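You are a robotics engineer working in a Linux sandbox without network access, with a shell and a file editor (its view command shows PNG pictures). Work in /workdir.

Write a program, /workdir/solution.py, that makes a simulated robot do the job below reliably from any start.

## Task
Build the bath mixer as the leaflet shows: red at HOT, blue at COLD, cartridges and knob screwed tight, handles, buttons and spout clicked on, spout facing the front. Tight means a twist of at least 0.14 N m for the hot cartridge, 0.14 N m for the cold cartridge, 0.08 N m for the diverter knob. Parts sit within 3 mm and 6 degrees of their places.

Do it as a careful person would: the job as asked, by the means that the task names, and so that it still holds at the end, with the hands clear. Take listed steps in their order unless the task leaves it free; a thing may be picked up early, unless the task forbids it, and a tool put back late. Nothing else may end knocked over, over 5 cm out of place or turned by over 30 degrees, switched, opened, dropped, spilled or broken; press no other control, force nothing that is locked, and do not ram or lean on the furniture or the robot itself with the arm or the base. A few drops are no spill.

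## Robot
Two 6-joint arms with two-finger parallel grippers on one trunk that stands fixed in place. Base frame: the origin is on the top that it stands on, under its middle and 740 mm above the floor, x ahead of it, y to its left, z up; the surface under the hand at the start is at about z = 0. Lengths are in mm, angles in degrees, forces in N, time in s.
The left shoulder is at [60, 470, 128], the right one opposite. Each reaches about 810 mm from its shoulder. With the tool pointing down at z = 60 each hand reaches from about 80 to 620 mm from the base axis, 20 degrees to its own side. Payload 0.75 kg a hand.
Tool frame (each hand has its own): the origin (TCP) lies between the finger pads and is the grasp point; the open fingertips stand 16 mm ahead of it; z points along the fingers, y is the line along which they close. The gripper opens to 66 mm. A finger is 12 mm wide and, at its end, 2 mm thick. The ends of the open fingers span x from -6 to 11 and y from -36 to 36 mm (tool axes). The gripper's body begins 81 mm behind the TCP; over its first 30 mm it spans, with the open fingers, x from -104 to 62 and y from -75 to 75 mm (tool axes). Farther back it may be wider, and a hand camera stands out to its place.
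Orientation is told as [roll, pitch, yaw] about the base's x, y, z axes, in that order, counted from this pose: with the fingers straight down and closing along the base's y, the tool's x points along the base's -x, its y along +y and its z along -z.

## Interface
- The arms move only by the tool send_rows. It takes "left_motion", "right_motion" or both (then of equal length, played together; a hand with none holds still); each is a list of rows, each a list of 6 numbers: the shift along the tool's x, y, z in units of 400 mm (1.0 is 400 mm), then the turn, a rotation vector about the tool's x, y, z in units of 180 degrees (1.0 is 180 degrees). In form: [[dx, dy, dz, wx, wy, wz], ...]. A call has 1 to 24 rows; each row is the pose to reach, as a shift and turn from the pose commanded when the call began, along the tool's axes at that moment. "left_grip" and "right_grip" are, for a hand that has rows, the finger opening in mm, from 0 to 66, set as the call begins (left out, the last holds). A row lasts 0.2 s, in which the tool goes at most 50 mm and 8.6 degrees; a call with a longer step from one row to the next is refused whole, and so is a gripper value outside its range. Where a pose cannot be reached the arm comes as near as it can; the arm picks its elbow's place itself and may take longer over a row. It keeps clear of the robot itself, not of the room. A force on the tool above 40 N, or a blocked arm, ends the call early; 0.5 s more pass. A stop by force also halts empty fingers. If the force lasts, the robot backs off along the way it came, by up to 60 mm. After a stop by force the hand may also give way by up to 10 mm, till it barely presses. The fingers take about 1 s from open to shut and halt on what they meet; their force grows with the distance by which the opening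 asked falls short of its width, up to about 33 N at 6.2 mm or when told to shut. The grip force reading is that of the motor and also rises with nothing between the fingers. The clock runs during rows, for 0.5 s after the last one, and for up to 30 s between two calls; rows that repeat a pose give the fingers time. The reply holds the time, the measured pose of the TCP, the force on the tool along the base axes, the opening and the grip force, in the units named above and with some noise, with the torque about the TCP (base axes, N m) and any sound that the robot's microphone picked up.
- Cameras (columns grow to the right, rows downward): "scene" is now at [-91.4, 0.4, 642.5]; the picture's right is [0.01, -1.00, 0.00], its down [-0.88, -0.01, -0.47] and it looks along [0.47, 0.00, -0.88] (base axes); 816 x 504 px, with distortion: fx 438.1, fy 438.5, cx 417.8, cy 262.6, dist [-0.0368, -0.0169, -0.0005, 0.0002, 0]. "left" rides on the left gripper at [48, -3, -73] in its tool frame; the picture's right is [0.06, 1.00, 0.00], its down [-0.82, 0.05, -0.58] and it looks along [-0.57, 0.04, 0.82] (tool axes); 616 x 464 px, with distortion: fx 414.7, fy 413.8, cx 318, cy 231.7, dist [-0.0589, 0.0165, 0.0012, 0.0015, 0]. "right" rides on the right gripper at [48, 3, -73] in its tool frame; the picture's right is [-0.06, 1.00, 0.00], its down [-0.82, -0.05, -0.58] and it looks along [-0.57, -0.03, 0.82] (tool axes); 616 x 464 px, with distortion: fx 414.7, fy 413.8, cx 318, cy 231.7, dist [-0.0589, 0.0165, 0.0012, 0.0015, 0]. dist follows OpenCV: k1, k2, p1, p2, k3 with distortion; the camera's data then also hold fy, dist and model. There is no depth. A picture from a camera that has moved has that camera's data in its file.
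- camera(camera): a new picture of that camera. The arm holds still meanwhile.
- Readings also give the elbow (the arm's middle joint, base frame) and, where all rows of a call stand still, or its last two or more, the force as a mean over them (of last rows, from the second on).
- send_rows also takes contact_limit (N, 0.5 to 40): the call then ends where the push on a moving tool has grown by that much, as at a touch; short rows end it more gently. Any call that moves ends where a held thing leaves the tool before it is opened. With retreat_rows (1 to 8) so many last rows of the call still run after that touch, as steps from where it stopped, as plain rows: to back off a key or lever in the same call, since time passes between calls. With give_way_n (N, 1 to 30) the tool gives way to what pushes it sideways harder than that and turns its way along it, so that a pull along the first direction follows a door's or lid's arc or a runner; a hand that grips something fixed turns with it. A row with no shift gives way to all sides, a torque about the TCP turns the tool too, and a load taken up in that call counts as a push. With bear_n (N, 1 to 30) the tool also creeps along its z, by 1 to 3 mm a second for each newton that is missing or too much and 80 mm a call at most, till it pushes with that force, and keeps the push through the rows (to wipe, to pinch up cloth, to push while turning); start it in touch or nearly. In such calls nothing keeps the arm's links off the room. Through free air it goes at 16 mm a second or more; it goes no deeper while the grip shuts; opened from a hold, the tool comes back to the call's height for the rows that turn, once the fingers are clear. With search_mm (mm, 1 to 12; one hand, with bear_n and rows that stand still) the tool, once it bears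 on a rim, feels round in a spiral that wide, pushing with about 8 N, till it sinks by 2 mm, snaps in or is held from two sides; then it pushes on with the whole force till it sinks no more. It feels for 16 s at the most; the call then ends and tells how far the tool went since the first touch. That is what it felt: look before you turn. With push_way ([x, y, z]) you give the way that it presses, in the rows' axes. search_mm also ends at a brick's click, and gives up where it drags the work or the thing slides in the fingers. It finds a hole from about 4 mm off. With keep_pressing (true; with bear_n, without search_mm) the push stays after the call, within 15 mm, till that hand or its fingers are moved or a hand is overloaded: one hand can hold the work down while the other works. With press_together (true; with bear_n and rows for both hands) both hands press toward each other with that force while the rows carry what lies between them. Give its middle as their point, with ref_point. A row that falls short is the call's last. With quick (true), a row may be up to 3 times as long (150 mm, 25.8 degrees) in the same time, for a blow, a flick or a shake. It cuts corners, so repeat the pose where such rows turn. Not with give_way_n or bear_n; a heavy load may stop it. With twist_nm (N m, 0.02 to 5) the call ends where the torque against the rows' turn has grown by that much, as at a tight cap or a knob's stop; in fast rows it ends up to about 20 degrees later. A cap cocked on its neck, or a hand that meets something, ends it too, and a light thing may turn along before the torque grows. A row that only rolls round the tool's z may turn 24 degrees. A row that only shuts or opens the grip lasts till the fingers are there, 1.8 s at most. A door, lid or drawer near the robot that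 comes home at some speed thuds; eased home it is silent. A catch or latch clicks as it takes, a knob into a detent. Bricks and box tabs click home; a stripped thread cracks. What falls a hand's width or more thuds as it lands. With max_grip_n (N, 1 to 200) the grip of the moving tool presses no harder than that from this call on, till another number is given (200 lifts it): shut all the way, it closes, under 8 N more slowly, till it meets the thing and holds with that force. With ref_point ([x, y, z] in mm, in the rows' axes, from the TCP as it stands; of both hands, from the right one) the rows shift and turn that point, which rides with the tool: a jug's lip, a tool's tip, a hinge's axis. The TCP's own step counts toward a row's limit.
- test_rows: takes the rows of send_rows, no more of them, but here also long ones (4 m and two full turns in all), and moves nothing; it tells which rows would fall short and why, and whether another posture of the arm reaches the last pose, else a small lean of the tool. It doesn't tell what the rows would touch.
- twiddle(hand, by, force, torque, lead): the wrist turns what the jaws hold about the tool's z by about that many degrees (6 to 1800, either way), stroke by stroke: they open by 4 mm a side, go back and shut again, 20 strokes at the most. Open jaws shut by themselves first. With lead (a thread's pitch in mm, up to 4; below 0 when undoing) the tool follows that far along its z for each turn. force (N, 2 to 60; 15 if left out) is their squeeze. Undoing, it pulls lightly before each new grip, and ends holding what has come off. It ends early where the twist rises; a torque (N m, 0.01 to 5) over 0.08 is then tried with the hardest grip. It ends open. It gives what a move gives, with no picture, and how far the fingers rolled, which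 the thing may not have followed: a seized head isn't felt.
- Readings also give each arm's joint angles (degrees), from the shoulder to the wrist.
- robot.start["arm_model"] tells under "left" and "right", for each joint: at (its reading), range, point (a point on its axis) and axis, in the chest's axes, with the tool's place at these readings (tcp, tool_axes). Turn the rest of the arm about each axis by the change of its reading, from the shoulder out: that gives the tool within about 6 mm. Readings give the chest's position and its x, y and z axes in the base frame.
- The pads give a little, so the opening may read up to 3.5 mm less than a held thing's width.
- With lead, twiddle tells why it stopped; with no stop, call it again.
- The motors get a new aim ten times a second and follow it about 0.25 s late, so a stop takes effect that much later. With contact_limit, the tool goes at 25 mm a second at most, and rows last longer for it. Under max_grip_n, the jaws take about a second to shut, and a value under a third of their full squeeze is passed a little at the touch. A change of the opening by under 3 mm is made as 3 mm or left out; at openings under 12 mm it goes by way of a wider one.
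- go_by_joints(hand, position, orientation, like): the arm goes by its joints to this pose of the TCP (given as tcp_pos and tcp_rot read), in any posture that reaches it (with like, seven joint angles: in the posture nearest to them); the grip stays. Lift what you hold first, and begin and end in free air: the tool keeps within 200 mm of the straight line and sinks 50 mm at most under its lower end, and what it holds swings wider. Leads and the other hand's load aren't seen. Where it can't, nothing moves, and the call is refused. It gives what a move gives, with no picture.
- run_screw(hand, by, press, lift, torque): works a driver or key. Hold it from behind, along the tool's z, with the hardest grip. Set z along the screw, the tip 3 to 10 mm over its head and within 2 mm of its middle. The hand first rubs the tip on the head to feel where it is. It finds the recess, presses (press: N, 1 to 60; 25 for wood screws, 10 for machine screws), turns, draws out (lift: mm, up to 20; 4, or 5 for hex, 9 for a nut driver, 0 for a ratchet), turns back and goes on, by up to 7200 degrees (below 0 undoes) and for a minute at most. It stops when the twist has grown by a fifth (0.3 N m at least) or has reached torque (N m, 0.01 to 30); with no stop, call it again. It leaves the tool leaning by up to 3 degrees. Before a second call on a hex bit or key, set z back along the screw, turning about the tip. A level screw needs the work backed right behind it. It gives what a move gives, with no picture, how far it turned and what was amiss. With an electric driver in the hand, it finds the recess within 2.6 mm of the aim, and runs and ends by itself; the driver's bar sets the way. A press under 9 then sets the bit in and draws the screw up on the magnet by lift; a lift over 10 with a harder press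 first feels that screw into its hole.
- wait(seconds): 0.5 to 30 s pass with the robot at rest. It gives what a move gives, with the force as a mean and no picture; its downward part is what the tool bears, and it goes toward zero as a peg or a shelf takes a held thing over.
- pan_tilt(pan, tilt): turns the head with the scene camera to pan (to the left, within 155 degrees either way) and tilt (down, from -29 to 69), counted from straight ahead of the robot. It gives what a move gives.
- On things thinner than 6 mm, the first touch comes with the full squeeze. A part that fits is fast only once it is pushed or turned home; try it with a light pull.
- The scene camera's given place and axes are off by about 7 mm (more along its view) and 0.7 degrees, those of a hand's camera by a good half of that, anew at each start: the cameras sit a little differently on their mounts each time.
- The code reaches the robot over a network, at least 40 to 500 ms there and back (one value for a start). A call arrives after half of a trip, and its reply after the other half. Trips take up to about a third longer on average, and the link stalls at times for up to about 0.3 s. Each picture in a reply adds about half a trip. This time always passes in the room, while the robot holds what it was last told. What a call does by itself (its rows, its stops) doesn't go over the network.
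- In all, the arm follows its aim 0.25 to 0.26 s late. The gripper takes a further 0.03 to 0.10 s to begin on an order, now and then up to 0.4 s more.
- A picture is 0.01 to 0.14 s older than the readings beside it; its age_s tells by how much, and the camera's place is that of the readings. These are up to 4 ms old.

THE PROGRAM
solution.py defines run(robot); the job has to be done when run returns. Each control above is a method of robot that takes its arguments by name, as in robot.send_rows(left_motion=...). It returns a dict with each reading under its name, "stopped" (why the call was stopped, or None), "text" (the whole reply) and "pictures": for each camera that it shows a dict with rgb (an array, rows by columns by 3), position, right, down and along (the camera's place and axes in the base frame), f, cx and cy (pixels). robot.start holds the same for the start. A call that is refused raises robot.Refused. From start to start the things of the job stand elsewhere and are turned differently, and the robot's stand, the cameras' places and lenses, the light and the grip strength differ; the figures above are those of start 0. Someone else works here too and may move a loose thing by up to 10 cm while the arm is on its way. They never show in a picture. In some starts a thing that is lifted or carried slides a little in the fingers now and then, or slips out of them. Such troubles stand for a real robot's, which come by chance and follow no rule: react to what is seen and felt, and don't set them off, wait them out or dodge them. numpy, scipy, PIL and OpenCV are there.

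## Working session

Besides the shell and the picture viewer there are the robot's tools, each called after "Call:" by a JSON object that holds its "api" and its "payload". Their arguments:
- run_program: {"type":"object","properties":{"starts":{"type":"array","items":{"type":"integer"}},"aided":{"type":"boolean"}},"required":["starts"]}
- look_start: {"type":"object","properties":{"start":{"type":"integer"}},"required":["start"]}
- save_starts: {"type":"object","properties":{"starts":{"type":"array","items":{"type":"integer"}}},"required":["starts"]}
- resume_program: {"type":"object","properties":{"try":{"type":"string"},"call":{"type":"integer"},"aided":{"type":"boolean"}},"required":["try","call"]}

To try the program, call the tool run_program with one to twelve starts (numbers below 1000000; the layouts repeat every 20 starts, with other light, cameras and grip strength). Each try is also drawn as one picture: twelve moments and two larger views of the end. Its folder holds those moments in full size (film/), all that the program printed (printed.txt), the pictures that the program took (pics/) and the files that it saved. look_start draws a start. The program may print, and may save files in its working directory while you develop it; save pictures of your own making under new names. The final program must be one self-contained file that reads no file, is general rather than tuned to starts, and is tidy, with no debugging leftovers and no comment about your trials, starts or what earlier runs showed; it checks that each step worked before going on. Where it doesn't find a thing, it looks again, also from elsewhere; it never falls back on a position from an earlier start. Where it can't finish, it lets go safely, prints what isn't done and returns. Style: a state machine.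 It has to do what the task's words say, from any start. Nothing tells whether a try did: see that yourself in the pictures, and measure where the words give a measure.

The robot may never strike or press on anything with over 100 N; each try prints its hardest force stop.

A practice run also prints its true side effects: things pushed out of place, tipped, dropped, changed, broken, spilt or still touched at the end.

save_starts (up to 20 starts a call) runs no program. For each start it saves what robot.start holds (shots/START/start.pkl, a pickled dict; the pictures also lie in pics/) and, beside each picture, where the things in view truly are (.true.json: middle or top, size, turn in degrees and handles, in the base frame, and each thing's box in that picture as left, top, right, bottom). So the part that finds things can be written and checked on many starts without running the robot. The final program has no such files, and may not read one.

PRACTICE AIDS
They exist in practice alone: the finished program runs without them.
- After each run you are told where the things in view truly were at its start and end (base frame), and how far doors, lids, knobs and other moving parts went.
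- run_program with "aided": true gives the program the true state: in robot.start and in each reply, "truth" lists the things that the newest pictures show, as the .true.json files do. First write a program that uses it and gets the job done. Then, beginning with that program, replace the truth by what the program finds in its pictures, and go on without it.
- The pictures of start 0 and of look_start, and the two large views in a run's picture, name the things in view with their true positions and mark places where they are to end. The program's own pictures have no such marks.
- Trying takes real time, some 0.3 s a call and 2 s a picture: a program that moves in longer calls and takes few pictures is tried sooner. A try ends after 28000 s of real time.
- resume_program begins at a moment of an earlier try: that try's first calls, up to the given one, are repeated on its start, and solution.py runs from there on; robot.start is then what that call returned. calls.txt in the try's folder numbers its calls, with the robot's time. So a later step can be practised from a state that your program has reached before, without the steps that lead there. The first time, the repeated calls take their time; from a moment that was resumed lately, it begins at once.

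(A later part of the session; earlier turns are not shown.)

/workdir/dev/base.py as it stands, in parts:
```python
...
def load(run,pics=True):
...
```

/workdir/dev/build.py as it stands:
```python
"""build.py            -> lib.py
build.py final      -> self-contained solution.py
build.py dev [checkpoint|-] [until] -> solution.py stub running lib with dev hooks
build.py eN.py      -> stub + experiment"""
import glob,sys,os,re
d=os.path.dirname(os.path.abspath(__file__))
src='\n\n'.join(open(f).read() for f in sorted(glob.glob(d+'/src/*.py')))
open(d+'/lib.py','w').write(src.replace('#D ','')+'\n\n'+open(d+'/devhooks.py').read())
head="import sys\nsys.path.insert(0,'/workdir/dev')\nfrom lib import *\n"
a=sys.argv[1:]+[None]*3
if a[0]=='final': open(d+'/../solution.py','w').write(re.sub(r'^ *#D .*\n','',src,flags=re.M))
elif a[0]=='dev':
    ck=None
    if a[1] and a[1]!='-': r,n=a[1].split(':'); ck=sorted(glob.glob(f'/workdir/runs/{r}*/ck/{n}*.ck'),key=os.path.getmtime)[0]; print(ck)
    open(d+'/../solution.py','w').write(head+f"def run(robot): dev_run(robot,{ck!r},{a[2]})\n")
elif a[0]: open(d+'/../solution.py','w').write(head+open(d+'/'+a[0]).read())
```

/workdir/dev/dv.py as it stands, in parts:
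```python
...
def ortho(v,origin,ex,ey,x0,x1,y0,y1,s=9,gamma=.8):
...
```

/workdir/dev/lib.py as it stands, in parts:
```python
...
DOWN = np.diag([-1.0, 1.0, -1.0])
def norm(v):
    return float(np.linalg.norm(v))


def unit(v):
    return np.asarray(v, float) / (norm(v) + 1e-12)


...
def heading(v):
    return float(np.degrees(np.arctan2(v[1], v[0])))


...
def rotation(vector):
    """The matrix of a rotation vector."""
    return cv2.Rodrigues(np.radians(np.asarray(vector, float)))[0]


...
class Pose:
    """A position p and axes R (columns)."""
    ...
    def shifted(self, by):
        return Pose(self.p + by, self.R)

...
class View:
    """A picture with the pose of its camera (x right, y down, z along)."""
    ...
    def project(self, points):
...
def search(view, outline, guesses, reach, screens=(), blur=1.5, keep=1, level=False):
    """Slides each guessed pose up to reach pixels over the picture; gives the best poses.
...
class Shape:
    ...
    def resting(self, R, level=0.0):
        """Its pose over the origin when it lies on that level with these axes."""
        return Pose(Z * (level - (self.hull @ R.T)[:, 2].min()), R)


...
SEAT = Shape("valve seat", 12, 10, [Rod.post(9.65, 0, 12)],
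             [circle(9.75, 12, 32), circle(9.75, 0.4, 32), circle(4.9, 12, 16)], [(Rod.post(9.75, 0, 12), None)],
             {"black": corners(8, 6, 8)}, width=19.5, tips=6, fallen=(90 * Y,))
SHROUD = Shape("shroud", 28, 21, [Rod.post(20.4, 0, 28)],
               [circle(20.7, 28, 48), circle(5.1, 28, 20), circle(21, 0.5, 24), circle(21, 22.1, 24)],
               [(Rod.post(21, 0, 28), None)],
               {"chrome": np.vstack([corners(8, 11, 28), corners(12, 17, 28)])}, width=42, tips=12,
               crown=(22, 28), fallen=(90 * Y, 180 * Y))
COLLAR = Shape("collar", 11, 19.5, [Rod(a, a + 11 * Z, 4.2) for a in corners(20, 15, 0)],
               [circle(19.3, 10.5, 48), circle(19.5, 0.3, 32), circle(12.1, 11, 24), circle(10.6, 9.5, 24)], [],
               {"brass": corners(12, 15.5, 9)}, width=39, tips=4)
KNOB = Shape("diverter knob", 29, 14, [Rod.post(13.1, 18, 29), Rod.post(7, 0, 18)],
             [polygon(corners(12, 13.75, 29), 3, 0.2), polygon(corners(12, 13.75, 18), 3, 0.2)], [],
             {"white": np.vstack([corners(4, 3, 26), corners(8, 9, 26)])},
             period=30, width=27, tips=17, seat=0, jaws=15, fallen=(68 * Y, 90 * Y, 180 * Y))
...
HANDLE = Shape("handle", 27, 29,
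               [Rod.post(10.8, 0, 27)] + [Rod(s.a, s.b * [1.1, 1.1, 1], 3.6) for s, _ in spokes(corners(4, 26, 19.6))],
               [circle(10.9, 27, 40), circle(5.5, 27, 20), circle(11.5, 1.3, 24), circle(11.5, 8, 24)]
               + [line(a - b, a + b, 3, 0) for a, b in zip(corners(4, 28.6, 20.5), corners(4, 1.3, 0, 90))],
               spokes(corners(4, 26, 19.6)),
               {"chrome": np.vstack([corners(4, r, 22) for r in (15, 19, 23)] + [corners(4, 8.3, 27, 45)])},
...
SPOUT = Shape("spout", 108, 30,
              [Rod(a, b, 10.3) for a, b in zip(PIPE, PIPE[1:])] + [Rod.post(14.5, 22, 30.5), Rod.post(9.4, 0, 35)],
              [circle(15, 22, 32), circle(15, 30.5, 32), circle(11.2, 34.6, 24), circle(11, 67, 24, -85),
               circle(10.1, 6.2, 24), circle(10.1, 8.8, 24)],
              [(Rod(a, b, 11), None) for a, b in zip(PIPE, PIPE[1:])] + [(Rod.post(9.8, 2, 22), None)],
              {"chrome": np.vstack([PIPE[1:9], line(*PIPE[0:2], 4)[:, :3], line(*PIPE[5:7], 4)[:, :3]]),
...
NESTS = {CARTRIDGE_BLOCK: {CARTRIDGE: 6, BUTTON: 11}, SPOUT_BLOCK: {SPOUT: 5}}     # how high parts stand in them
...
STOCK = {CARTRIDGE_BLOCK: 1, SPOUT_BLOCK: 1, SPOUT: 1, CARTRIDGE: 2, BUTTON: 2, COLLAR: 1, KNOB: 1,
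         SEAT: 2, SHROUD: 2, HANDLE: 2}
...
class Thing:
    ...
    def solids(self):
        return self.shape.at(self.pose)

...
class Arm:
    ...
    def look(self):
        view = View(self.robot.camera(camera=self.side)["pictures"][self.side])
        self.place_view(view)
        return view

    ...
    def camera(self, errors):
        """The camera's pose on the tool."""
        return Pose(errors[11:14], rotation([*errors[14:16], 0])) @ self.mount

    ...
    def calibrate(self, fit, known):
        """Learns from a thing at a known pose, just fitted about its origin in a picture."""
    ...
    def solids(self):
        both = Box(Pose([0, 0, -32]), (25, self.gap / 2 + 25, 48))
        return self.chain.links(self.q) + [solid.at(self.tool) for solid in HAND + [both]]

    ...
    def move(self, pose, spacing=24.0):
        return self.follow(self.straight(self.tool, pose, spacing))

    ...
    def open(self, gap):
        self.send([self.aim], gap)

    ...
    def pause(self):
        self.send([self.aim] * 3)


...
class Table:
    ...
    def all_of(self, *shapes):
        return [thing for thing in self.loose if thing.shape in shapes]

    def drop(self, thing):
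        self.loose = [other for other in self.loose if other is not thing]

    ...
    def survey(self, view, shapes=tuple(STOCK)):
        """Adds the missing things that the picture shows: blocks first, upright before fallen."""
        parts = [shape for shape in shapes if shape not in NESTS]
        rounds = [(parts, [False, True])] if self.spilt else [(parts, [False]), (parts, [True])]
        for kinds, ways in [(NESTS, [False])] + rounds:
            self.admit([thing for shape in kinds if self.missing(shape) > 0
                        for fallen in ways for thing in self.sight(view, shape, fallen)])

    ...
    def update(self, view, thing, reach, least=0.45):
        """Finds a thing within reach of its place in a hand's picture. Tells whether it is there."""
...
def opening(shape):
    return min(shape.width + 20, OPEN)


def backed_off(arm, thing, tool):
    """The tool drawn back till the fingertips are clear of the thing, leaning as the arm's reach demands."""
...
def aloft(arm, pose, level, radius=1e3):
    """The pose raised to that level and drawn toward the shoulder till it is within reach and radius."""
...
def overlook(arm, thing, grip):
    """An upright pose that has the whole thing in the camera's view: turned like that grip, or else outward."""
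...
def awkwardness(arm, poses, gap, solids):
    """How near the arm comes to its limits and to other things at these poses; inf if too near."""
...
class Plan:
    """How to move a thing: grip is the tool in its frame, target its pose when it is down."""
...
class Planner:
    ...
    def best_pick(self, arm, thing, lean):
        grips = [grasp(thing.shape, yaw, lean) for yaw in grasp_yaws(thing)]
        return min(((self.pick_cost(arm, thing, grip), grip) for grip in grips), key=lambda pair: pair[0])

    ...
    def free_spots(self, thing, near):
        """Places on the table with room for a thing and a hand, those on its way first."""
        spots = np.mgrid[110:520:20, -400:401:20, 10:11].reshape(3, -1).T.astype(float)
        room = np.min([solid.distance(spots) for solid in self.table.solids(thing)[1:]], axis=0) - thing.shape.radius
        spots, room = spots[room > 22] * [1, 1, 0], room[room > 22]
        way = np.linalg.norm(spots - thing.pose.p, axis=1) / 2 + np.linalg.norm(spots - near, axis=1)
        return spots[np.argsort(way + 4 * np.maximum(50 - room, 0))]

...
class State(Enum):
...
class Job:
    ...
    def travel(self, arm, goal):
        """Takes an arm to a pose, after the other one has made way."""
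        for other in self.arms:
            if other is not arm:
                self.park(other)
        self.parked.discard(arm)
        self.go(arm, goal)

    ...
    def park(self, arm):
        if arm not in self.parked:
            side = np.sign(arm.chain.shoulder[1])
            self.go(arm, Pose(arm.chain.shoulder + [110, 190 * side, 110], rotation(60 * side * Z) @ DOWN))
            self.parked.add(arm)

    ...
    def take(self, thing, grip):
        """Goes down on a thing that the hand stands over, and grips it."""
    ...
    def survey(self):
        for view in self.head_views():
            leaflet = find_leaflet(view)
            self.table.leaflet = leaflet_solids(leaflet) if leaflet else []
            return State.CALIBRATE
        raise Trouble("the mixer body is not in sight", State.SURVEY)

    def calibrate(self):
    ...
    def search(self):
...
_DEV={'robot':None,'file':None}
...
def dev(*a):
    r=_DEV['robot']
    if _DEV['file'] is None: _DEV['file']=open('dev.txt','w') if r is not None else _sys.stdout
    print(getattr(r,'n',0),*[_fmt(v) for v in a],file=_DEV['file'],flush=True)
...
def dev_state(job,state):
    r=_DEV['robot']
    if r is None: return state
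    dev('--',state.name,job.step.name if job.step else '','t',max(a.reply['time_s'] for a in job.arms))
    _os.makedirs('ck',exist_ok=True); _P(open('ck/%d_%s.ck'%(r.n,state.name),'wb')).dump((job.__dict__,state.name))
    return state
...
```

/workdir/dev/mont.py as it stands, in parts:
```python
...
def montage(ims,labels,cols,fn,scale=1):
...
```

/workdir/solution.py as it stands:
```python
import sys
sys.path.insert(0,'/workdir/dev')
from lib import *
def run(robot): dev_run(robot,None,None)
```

```bash
cd /workdir/dev; cat > e36.py <<'EOF'
import lib, pickle
def run(robot):
    from base import Log
    robot=lib._DEV['robot']=Log(robot); job=Job(robot); T=job.table; P=job.planner
    rng=np.random.default_rng(int(abs(robot.start['left_tcp_pos'][0])*10))
    dev('--'); job.survey(); job.calibrate(); job.search()
    out=[]; dropped=[]
    for thing in [t for t in T.loose if t.shape not in (SPOUT,*NESTS)]:
      try:
        sh=thing.shape; pick=None
        for lean in (50,-45,45,-40,35,-30,25,-20,15,8,0):
            if sh is HANDLE and abs(lean)>8: continue
            c=[(*P.best_pick(a,thing,lean),a) for a in job.arms]; c=[x for x in c if x[0]<14]
            if c: pick=min(c,key=lambda x:x[0]); break
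        if not pick: continue
        _,grip,arm=pick; job.plan=Plan(arm,thing,grip,thing.pose,0)
        job.travel(arm,overlook(arm,thing,grip)); arm.open(opening(sh))
        if not T.update(arm.look(),thing,22): continue
        job.travel(arm,backed_off(arm,thing,thing.pose@grip))
        if not T.update(arm.look(),thing,6): continue
        lift=P.lift(thing); job.take(thing,grip); arm.move(arm.tool.shifted((lift+10)*Z),12)
        spots=P.free_spots(thing,np.array([230,thing.pose.p[1]*.7,0])); spots=[s for s in spots if 200<norm((s-arm.chain.shoulder)[:2])<470]
        best=None; high=rng.random()<(0.8 if sh in(HANDLE,SHROUD,COLLAR) else 0.5); h=65 if high else 18
        want=rng.uniform(120,170) if high else rng.uniform(40,110)
        for k in range(700):
            R=rotation(rng.uniform(0,360)*Z)@rotation(rng.uniform(20,170)*Y)@rotation(rng.uniform(0,360)*Z)
            pose=sh.resting(R,h); pose=pose.shifted(spots[k%3]*[1,1,0]-Thing(sh,pose).middle*[1,1,0])
            if best and abs(pose.tilt-want)>=best[0]: continue
            tool=pose@grip
            if awkwardness(arm,[tool,tool.shifted(10*Z),tool.shifted(40*Z)],sh.width+14,T.solids())<14: best=abs(pose.tilt-want),pose
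        pose=best[1] if best else Pose(spots[0]+h*Z)
        job.travel(arm,pose@grip); job.held=None; T.carried=[]; arm.open(66); arm.pause()
        arm.move(arm.tool.shifted(40*Z),12); dropped.append(thing)
        job.park(arm); robot.pan_tilt(pan=0,tilt=58); r=robot.camera(camera='scene')
        here=Thing(sh,pose).middle; key={SEAT:'seat',KNOB:'knob'}.get(sh,sh.name)
        known=[t for t in r['truth'] if key in t['name'] and 'block' not in t['name'] and all(norm((t['centre']-o.middle)[:2])>22 for o in T.all_of(sh))]
        if not known: print(sh.name,'lost',round(pose.tilt),h); continue
        t=min(known,key=lambda t:norm((t['centre']-here)[:2]))
        print(sh.name,'let go',round(pose.tilt),h,'-> tilt',t['tilt'],'z',t['centre'][2],t['foot_top_z'],'moved',round(norm((t['centre']-here)[:2])))
        thing.pose=Pose(np.array(t['centre'])*[1,1,0]+(T.body.p-[round((T.body.p[0]-20)/50)*50+20,round(T.body.p[1]/50)*50,0])); T.loose.append(thing)
        a=min(job.arms,key=lambda a:norm(a.chain.shoulder-thing.pose.p)); o=rotation(heading(thing.middle-a.chain.shoulder)*Z)@DOWN
        job.travel(a,aloft(a,Pose(thing.pose.p+100*Z,o),100)); a.open(opening(sh)); v=a.look()
        out.append((sh.name,t,thing.pose.p,robot.n,v.rgb,v.pose.p,v.pose.R,v.focal,v.centre,v.dist,v.clear)); pickle.dump(out,open('drops.pkl','wb'))
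      except Trouble as e: print(thing.shape.name,e); job.held=None; T.carried=[]
    for thing in dropped: T.drop(thing)
    T.spilt=True; job.plan=None
    for a in job.arms: job.park(a)
    dev_state(job,State.SEARCH); robot.wait(seconds=1); print('end at call',robot.n-1)
EOF
python3 build.py e36.py
```

```text
(no output)
```

Call:
{"api": "run_program", "payload": {"starts": [0,2,4,6,8,10], "aided": true}}

```text
start 0: the program ran to its end; ended at 674 s after 326 calls; force stops 0; side effects: none; picture: runs/036_start0/film.png
truly, at the start (base frame, mm): valve seat middle [215.0, 263.0, 6.0], turned 162.0 degrees; valve shroud middle [194.0, 44.0, 14.0], turned 112.0 degrees; valve seat middle [307.0, 92.0, 6.0], turned -126.0 degrees; valve shroud middle [171.0, -77.0, 14.0], turned 25.0 degrees; spout collar middle [205.0, -167.0, 6.0], turned 15.0 degrees; hot cartridge middle [308.0, 306.0, 35.0], turned -97.0 degrees; hot cross handle middle [128.0, 258.0, 14.0], turned -54.0 degrees; hot index button middle [295.0, 202.0, 20.0], turned -97.0 degrees; cold cartridge middle [301.0, 252.0, 35.0], turned -97.0 degrees; cold cross handle middle [175.0, 145.0, 14.0], turned -108.0 degrees; cold index button middle [289.0, 158.0, 20.0], turned -97.0 degrees; bath spout middle [325.0, -335.0, 62.0], turned -108.0 degrees; diverter knob middle [219.0, -390.0, 15.0], turned -146.0 degrees; bath mixer body middle [320.0, -100.0, 42.0], turned -90.0 degrees; cartridge block middle [298.0, 232.0, 9.0], turned -97.0 degrees; spout block middle [327.0, -336.0, 36.0], turned -108.0 degrees
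truly, at the end (base frame, mm): valve seat middle [118.0, 192.0, 6.0], turned 114.0 degrees; valve shroud middle [66.0, -23.0, 14.0], turned -145.0 degrees; valve seat middle [292.0, 112.0, 6.0], turned 152.0 degrees; valve shroud middle [216.0, 13.0, 14.0], turned -92.0 degrees; spout collar middle [225.0, -185.0, 6.0], turned -176.0 degrees; hot cartridge middle [208.0, 362.0, 12.0], turned -48.0 degrees; hot cross handle middle [198.0, 223.0, 14.0], turned -107.0 degrees; hot index button middle [295.0, 202.0, 20.0], turned -97.0 degrees; cold cartridge middle [132.0, 159.0, 12.0], turned -72.0 degrees; cold cross handle middle [208.0, 92.0, 17.0], turned -53.0 degrees; cold index button middle [289.0, 158.0, 20.0], turned -97.0 degrees; bath spout middle [325.0, -335.0, 62.0], turned -108.0 degrees; diverter knob middle [188.0, -272.0, 14.0], turned 10.0 degrees; spout block middle [327.0, -336.0, 36.0], turned -108.0 degrees
collar let go 104 65 -> tilt 0 z 6.0 [0.0, 11.0] moved 55
diverter knob let go 117 65 -> tilt 90 z 14.0 [-3.0, 31.0] moved 8
valve seat let go 90 18 -> tilt 180 z 6.0 [0.0, 12.0] moved 25
shroud let go 111 65 -> tilt 0 z 14.0 [0.0, 28.0] moved 105
shroud let go 112 65 -> tilt 0 z 14.0 [0.0, 28.0] moved 53
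valve seat let go 66 18 -> tilt 0 z 6.0 [0.0, 12.0] moved 9
cartridge let go 140 65 -> tilt 97 z 12.0 [-10.0, 34.0] moved 42
handle let go 98 65 -> tilt 44 z 17.0 [-19.0, 53.0] moved 64
cartridge let go 131 65 -> tilt 97 z 12.0 [-10.0, 34.0] moved 18
handle let go 105 65 -> tilt 0 z 14.0 [0.0, 27.0] moved 95
end at call 325

start 2: the program ran to its end; ended at 551 s after 276 calls; force stops 1, the hardest at 40 N; side effects: none; picture: runs/036_start2/film.png
truly, at the start (base frame, mm): valve seat middle [124.0, 332.0, 6.0], turned -25.0 degrees; valve shroud middle [289.0, 281.0, 14.0], turned -143.0 degrees; valve seat middle [374.0, 395.0, 6.0], turned 118.0 degrees; valve shroud middle [520.0, 197.0, 14.0], turned -69.0 degrees; spout collar middle [228.0, -285.0, 6.0], turned 66.0 degrees; hot cartridge middle [406.0, 298.0, 35.0], turned -80.0 degrees; hot cross handle middle [270.0, 364.0, 14.0], turned 23.0 degrees; hot index button middle [424.0, 195.0, 20.0], turned -80.0 degrees; cold cartridge middle [416.0, 244.0, 35.0], turned -80.0 degrees; cold cross handle middle [145.0, 209.0, 14.0], turned 94.0 degrees; cold index button middle [432.0, 151.0, 20.0], turned -80.0 degrees; bath spout middle [352.0, -316.0, 62.0], turned -118.0 degrees; diverter knob middle [145.0, -319.0, 15.0], turned -131.0 degrees; bath mixer body middle [370.0, -50.0, 42.0], turned -90.0 degrees; cartridge block middle [419.0, 224.0, 9.0], turned -80.0 degrees; spout block middle [354.0, -317.0, 36.0], turned -118.0 degrees
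truly, at the end (base frame, mm): 
diverter knob let go 110 65 -> tilt 90 z 14.0 [-6.0, 34.0] moved 53
collar lost 109 65
button lost 89 18
button lost 86 18
shroud lost 119 65
handle lost 95 65
cartridge lost 64 18
cartridge lost 143 65
shroud lost 115 65
handle lost 105 65
end at call 275

start 4: the program ran to its end; ended at 621 s after 314 calls; force stops 0; side effects: wj cold shroud on the floor; picture: runs/036_start4/film.png
truly, at the start (base frame, mm): valve seat middle [447.0, 425.0, 6.0], turned -85.0 degrees; valve shroud middle [212.0, 1.0, 14.0], turned 176.0 degrees; valve seat middle [537.0, 38.0, 6.0], turned 73.0 degrees; valve shroud middle [513.0, 139.0, 14.0], turned -95.0 degrees; spout collar middle [251.0, -297.0, 6.0], turned 80.0 degrees; hot cartridge middle [428.0, 342.0, 35.0], turned -91.0 degrees; hot cross handle middle [149.0, 175.0, 14.0], turned -76.0 degrees; hot index button middle [425.0, 237.0, 20.0], turned -91.0 degrees; cold cartridge middle [427.0, 287.0, 35.0], turned -91.0 degrees; cold cross handle middle [341.0, 193.0, 14.0], turned -77.0 degrees; cold index button middle [424.0, 192.0, 20.0], turned -91.0 degrees; bath spout middle [431.0, -335.0, 62.0], turned -77.0 degrees; diverter knob middle [346.0, -450.0, 15.0], turned 1.0 degrees; bath mixer body middle [370.0, -50.0, 42.0], turned -90.0 degrees; cartridge block middle [426.0, 267.0, 9.0], turned -91.0 degrees; spout block middle [433.0, -334.0, 36.0], turned -77.0 degrees
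truly, at the end (base frame, mm): 
diverter knob let go 91 18 -> tilt 66 z 13.0 [-10.0, 35.0] moved 43
collar let go 110 65 -> tilt 180 z 6.0 [0.0, 11.0] moved 22
shroud lost 106 65
button lost 124 65
button lost 114 65
valve seat lost 109 65
shroud lost 116 65
cartridge lost 128 65
handle lost 96 65
cartridge lost 95 18
handle lost 99 65
end at call 313

start 6: the program ran to its end; ended at 702 s after 355 calls; force stops 0; side effects: none; picture: runs/036_start6/film.png
truly, at the start (base frame, mm): valve seat middle [306.0, 327.0, 6.0], turned -149.0 degrees; valve shroud middle [180.0, -134.0, 14.0], turned 84.0 degrees; valve seat middle [148.0, 172.0, 6.0], turned -118.0 degrees; valve shroud middle [523.0, 301.0, 14.0], turned 156.0 degrees; spout collar middle [179.0, -214.0, 6.0], turned 40.0 degrees; hot cartridge middle [351.0, 253.0, 35.0], turned -95.0 degrees; hot cross handle middle [190.0, 275.0, 14.0], turned -93.0 degrees; hot index button middle [341.0, 148.0, 20.0], turned -95.0 degrees; cold cartridge middle [345.0, 198.0, 35.0], turned -95.0 degrees; cold cross handle middle [237.0, 138.0, 14.0], turned 43.0 degrees; cold index button middle [337.0, 104.0, 20.0], turned -95.0 degrees; bath spout middle [390.0, -349.0, 62.0], turned -97.0 degrees; diverter knob middle [121.0, -313.0, 15.0], turned -113.0 degrees; bath mixer body middle [320.0, -100.0, 42.0], turned -90.0 degrees; cartridge block middle [344.0, 178.0, 9.0], turned -95.0 degrees; mixer leaflet middle [554.0, 23.0, 133.0], turned -89.0 degrees
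truly, at the end (base frame, mm): valve seat middle [290.0, 171.0, 9.0], turned -83.0 degrees; valve shroud middle [182.0, -131.0, 21.0], turned 45.0 degrees; valve seat middle [127.0, -25.0, 6.0], turned -95.0 degrees; valve shroud middle [566.0, 270.0, 14.0], turned 157.0 degrees; spout collar middle [176.0, -211.0, 6.0], turned -65.0 degrees; hot cartridge middle [192.0, 237.0, 12.0], turned -31.0 degrees; hot cross handle middle [288.0, 264.0, 17.0], turned 144.0 degrees; hot index button middle [182.0, -36.0, 9.0], turned -162.0 degrees; cold cartridge middle [225.0, 220.0, 12.0], turned 88.0 degrees; cold cross handle middle [50.0, 102.0, 14.0], turned 40.0 degrees; cold index button middle [166.0, -48.0, 9.0], turned 143.0 degrees; bath spout middle [390.0, -349.0, 62.0], turned -97.0 degrees; diverter knob middle [247.0, -346.0, 15.0], turned 41.0 degrees; spout block middle [392.0, -349.0, 36.0], turned -97.0 degrees
collar let go 112 65 -> tilt 180 z 6.0 [0.0, 11.0] moved 30
diverter knob let go 67 18 -> tilt 180 z 15.0 [0.0, 29.0] moved 45
button let go 87 18 -> tilt 180 z 9.0 [0.0, 17.0] moved 9
shroud the part slipped out of the hand
button let go 86 18 -> tilt 180 z 9.0 [0.0, 17.0] moved 18
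valve seat let go 63 18 -> tilt 0 z 6.0 [0.0, 12.0] moved 18
valve seat let go 63 18 -> tilt 90 z 9.0 [-4.0, 23.0] moved 80
handle let go 103 65 -> tilt 58 z 17.0 [-25.0, 59.0] moved 82
cartridge let go 90 18 -> tilt 96 z 12.0 [-10.0, 34.0] moved 14
cartridge let go 130 65 -> tilt 97 z 12.0 [-5.0, 29.0] moved 124
handle let go 98 65 -> tilt 180 z 14.0 [0.0, 27.0] moved 141
end at call 354

start 8: the program ran to its end; ended at 639 s after 295 calls; force stops 2, the hardest at 46 N; side effects: none; picture: runs/036_start8/film.png
truly, at the start (base frame, mm): valve seat middle [247.0, 3.0, 6.0], turned 74.0 degrees; valve shroud middle [479.0, 416.0, 14.0], turned -88.0 degrees; valve seat middle [281.0, 271.0, 6.0], turned 105.0 degrees; valve shroud middle [498.0, 215.0, 14.0], turned -103.0 degrees; spout collar middle [312.0, -412.0, 6.0], turned -32.0 degrees; hot cartridge middle [382.0, 371.0, 35.0], turned -104.0 degrees; hot cross handle middle [163.0, 341.0, 14.0], turned -104.0 degrees; hot index button middle [357.0, 269.0, 20.0], turned -104.0 degrees; cold cartridge middle [369.0, 317.0, 35.0], turned -104.0 degrees; cold cross handle middle [169.0, 249.0, 14.0], turned -94.0 degrees; cold index button middle [347.0, 225.0, 20.0], turned -104.0 degrees; bath spout middle [377.0, -257.0, 62.0], turned -72.0 degrees; diverter knob middle [193.0, -279.0, 15.0], turned 50.0 degrees; bath mixer body middle [370.0, 0.0, 42.0], turned -90.0 degrees; cartridge block middle [364.0, 298.0, 9.0], turned -104.0 degrees; spout block middle [379.0, -256.0, 36.0], turned -72.0 degrees
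truly, at the end (base frame, mm): 
button let go 123 65 -> tilt 0 z 20.0 [11.0, 28.0] moved 145
collar let go 115 65 -> tilt 180 z 6.0 [0.0, 11.0] moved 68
button lost 115 65
valve seat lost 108 65
valve seat lost 55 18
shroud lost 113 65
handle lost 73 18
handle lost 102 65
cartridge no grip: the hand was 9 mm off, the jaws 44 mm apart
cartridge lost 85 18
end at call 294

start 10: the program ran to its end; ended at 610 s after 291 calls; force stops 0; side effects: none; picture: runs/036_start10/film.png
truly, at the start (base frame, mm): valve seat middle [297.0, 469.0, 6.0], turned 129.0 degrees; valve shroud middle [170.0, 33.0, 14.0], turned -132.0 degrees; valve seat middle [261.0, 389.0, 6.0], turned 58.0 degrees; valve shroud middle [499.0, 13.0, 14.0], turned 67.0 degrees; spout collar middle [195.0, -80.0, 6.0], turned -96.0 degrees; hot cartridge middle [509.0, 414.0, 35.0], turned -116.0 degrees; hot cross handle middle [168.0, 261.0, 14.0], turned -128.0 degrees; hot index button middle [462.0, 320.0, 20.0], turned -116.0 degrees; cold cartridge middle [484.0, 365.0, 35.0], turned -116.0 degrees; cold cross handle middle [348.0, 296.0, 14.0], turned -63.0 degrees; cold index button middle [442.0, 279.0, 20.0], turned -116.0 degrees; bath spout middle [419.0, -311.0, 62.0], turned -119.0 degrees; diverter knob middle [155.0, -161.0, 15.0], turned 72.0 degrees; spout block middle [420.0, -312.0, 36.0], turned -119.0 degrees; cartridge block middle [475.0, 347.0, 9.0], turned -116.0 degrees
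truly, at the end (base frame, mm): 
collar let go 114 65 -> tilt 180 z 6.0 [0.0, 11.0] moved 26
button let go 113 65 -> tilt 0 z 9.0 [0.0, 17.0] moved 19
shroud let go 95 65 -> tilt 90 z 21.0 [-9.0, 51.0] moved 85
button let go 86 18 -> tilt 180 z 9.0 [0.0, 17.0] moved 28
cartridge let go 125 65 -> tilt 97 z 12.0 [-10.0, 34.0] moved 48
shroud let go 73 18 -> tilt 180 z 14.0 [0.0, 28.0] moved 90
cartridge lost 144 65
handle lost 52 18
handle lost 97 65
end at call 290
```

View /workdir/runs/036_start2/film.png

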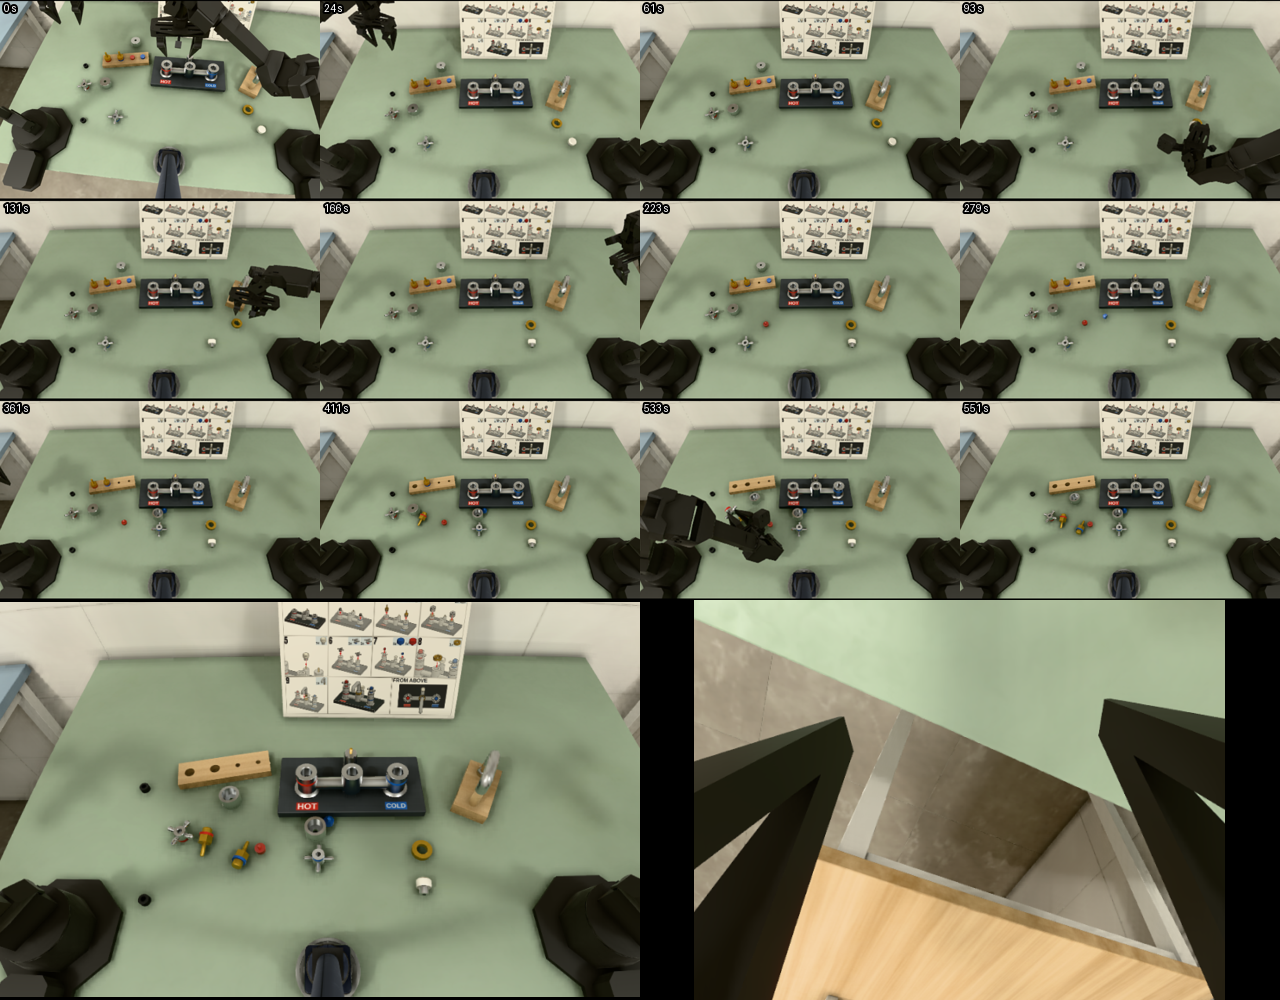

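```bash
cd /workdir/dev; cat > t26.py <<'EOF'
from hv import *
def drops():
    for d in sorted(glob.glob('/workdir/runs/036_*')):
        for name,t,p,n,rgb,ep,eR,focal,centre,dist,clear in pickle.load(open(d+'/drops.pkl','rb')):
            v=View(dict(rgb=rgb,right=eR[:,0],down=eR[:,1],along=eR[:,2],position=ep,f=focal[0],fy=focal[1],cx=centre[0]+.5,cy=centre[1]+.5,dist=dist)); v.clear=clear
            yield d.split('start')[1],[s for s in STOCK if s.name==name][0],t,p,n,v
def crop(v,p,im=None,z=1,h=62):
    u,w=((v.project(p+12*Z)+.5)*z).astype(int); im=v.rgb if im is None else im; h=int(h*z)
    return np.pad(im,((h,h),(h,h),(0,0)))[max(w,0):max(w,0)+2*h,max(u,0):max(u,0)+2*h]
if __name__=='__main__':
    ims=[];ks=[]
    for r,sh,t,p,n,v in sorted(drops(),key=lambda d:(d[1].name,d[2]['tilt'])):
        if t['tilt']==0 and sh is not COLLAR and sh is not SEAT: continue
        ims.append(crop(v,p,h=85)); ks.append('%s:%d %d'%(r,n,t['tilt']))
    montage(ims,ks,7,'/workdir/pics/a.png',1.35)
EOF
python3 t26.py
```

```text
(no output)
```

View /workdir/pics/a.png

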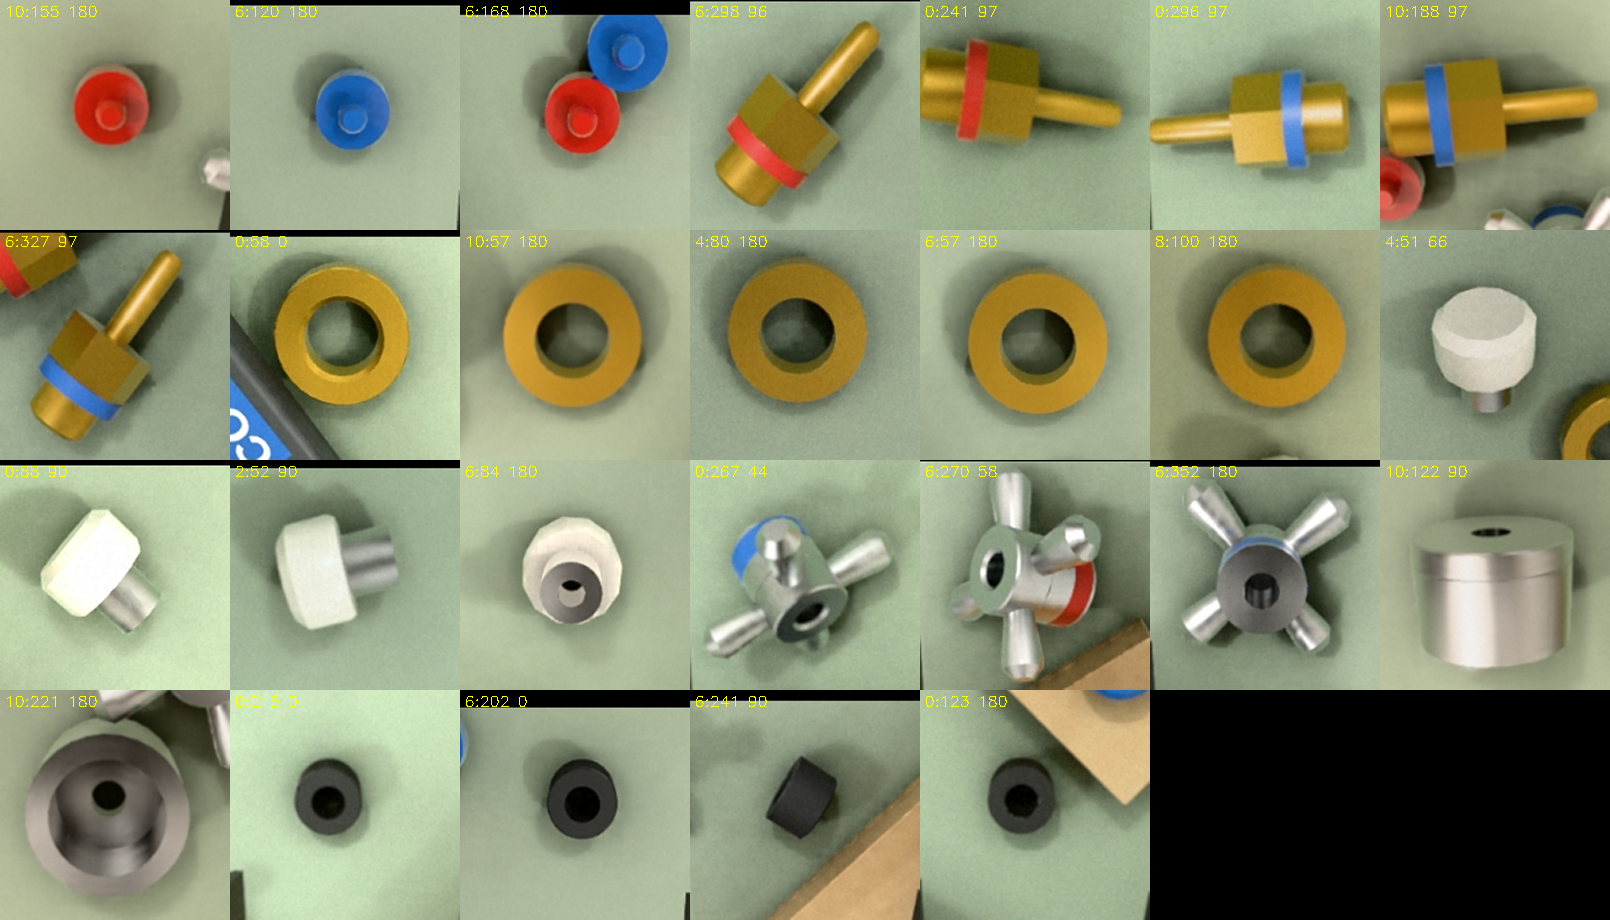

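```bash
cd /workdir/dev
cat > t27.py <<'EOF'
from t26 import *
D={(r,n):(sh,t,p,v) for r,sh,t,p,n,v in drops()}
ims=[];ks=[]
for key,z,c in ((('2',52),13.3,0),(('6',84),29,0),(('6',120),17,0),(('6',352),27,0),(('10',221),28,0),(('10',122),21,0),(('6',57),11,0),(('0',296),12,0)):
    sh,t,p,v=D[key]; ex=unit(v.pose.R[:,0]*[1,1,0]); ey=np.cross(Z,ex)
    ims.append(ortho(v,p*[1,1,0]+z*Z,ex,ey,-30,30,-30,30,7)); ks.append(sh.name)
montage(ims,ks,4,'/workdir/pics/a.png',1)
EOF
python3 t27.py
```

```text
(no output)
```

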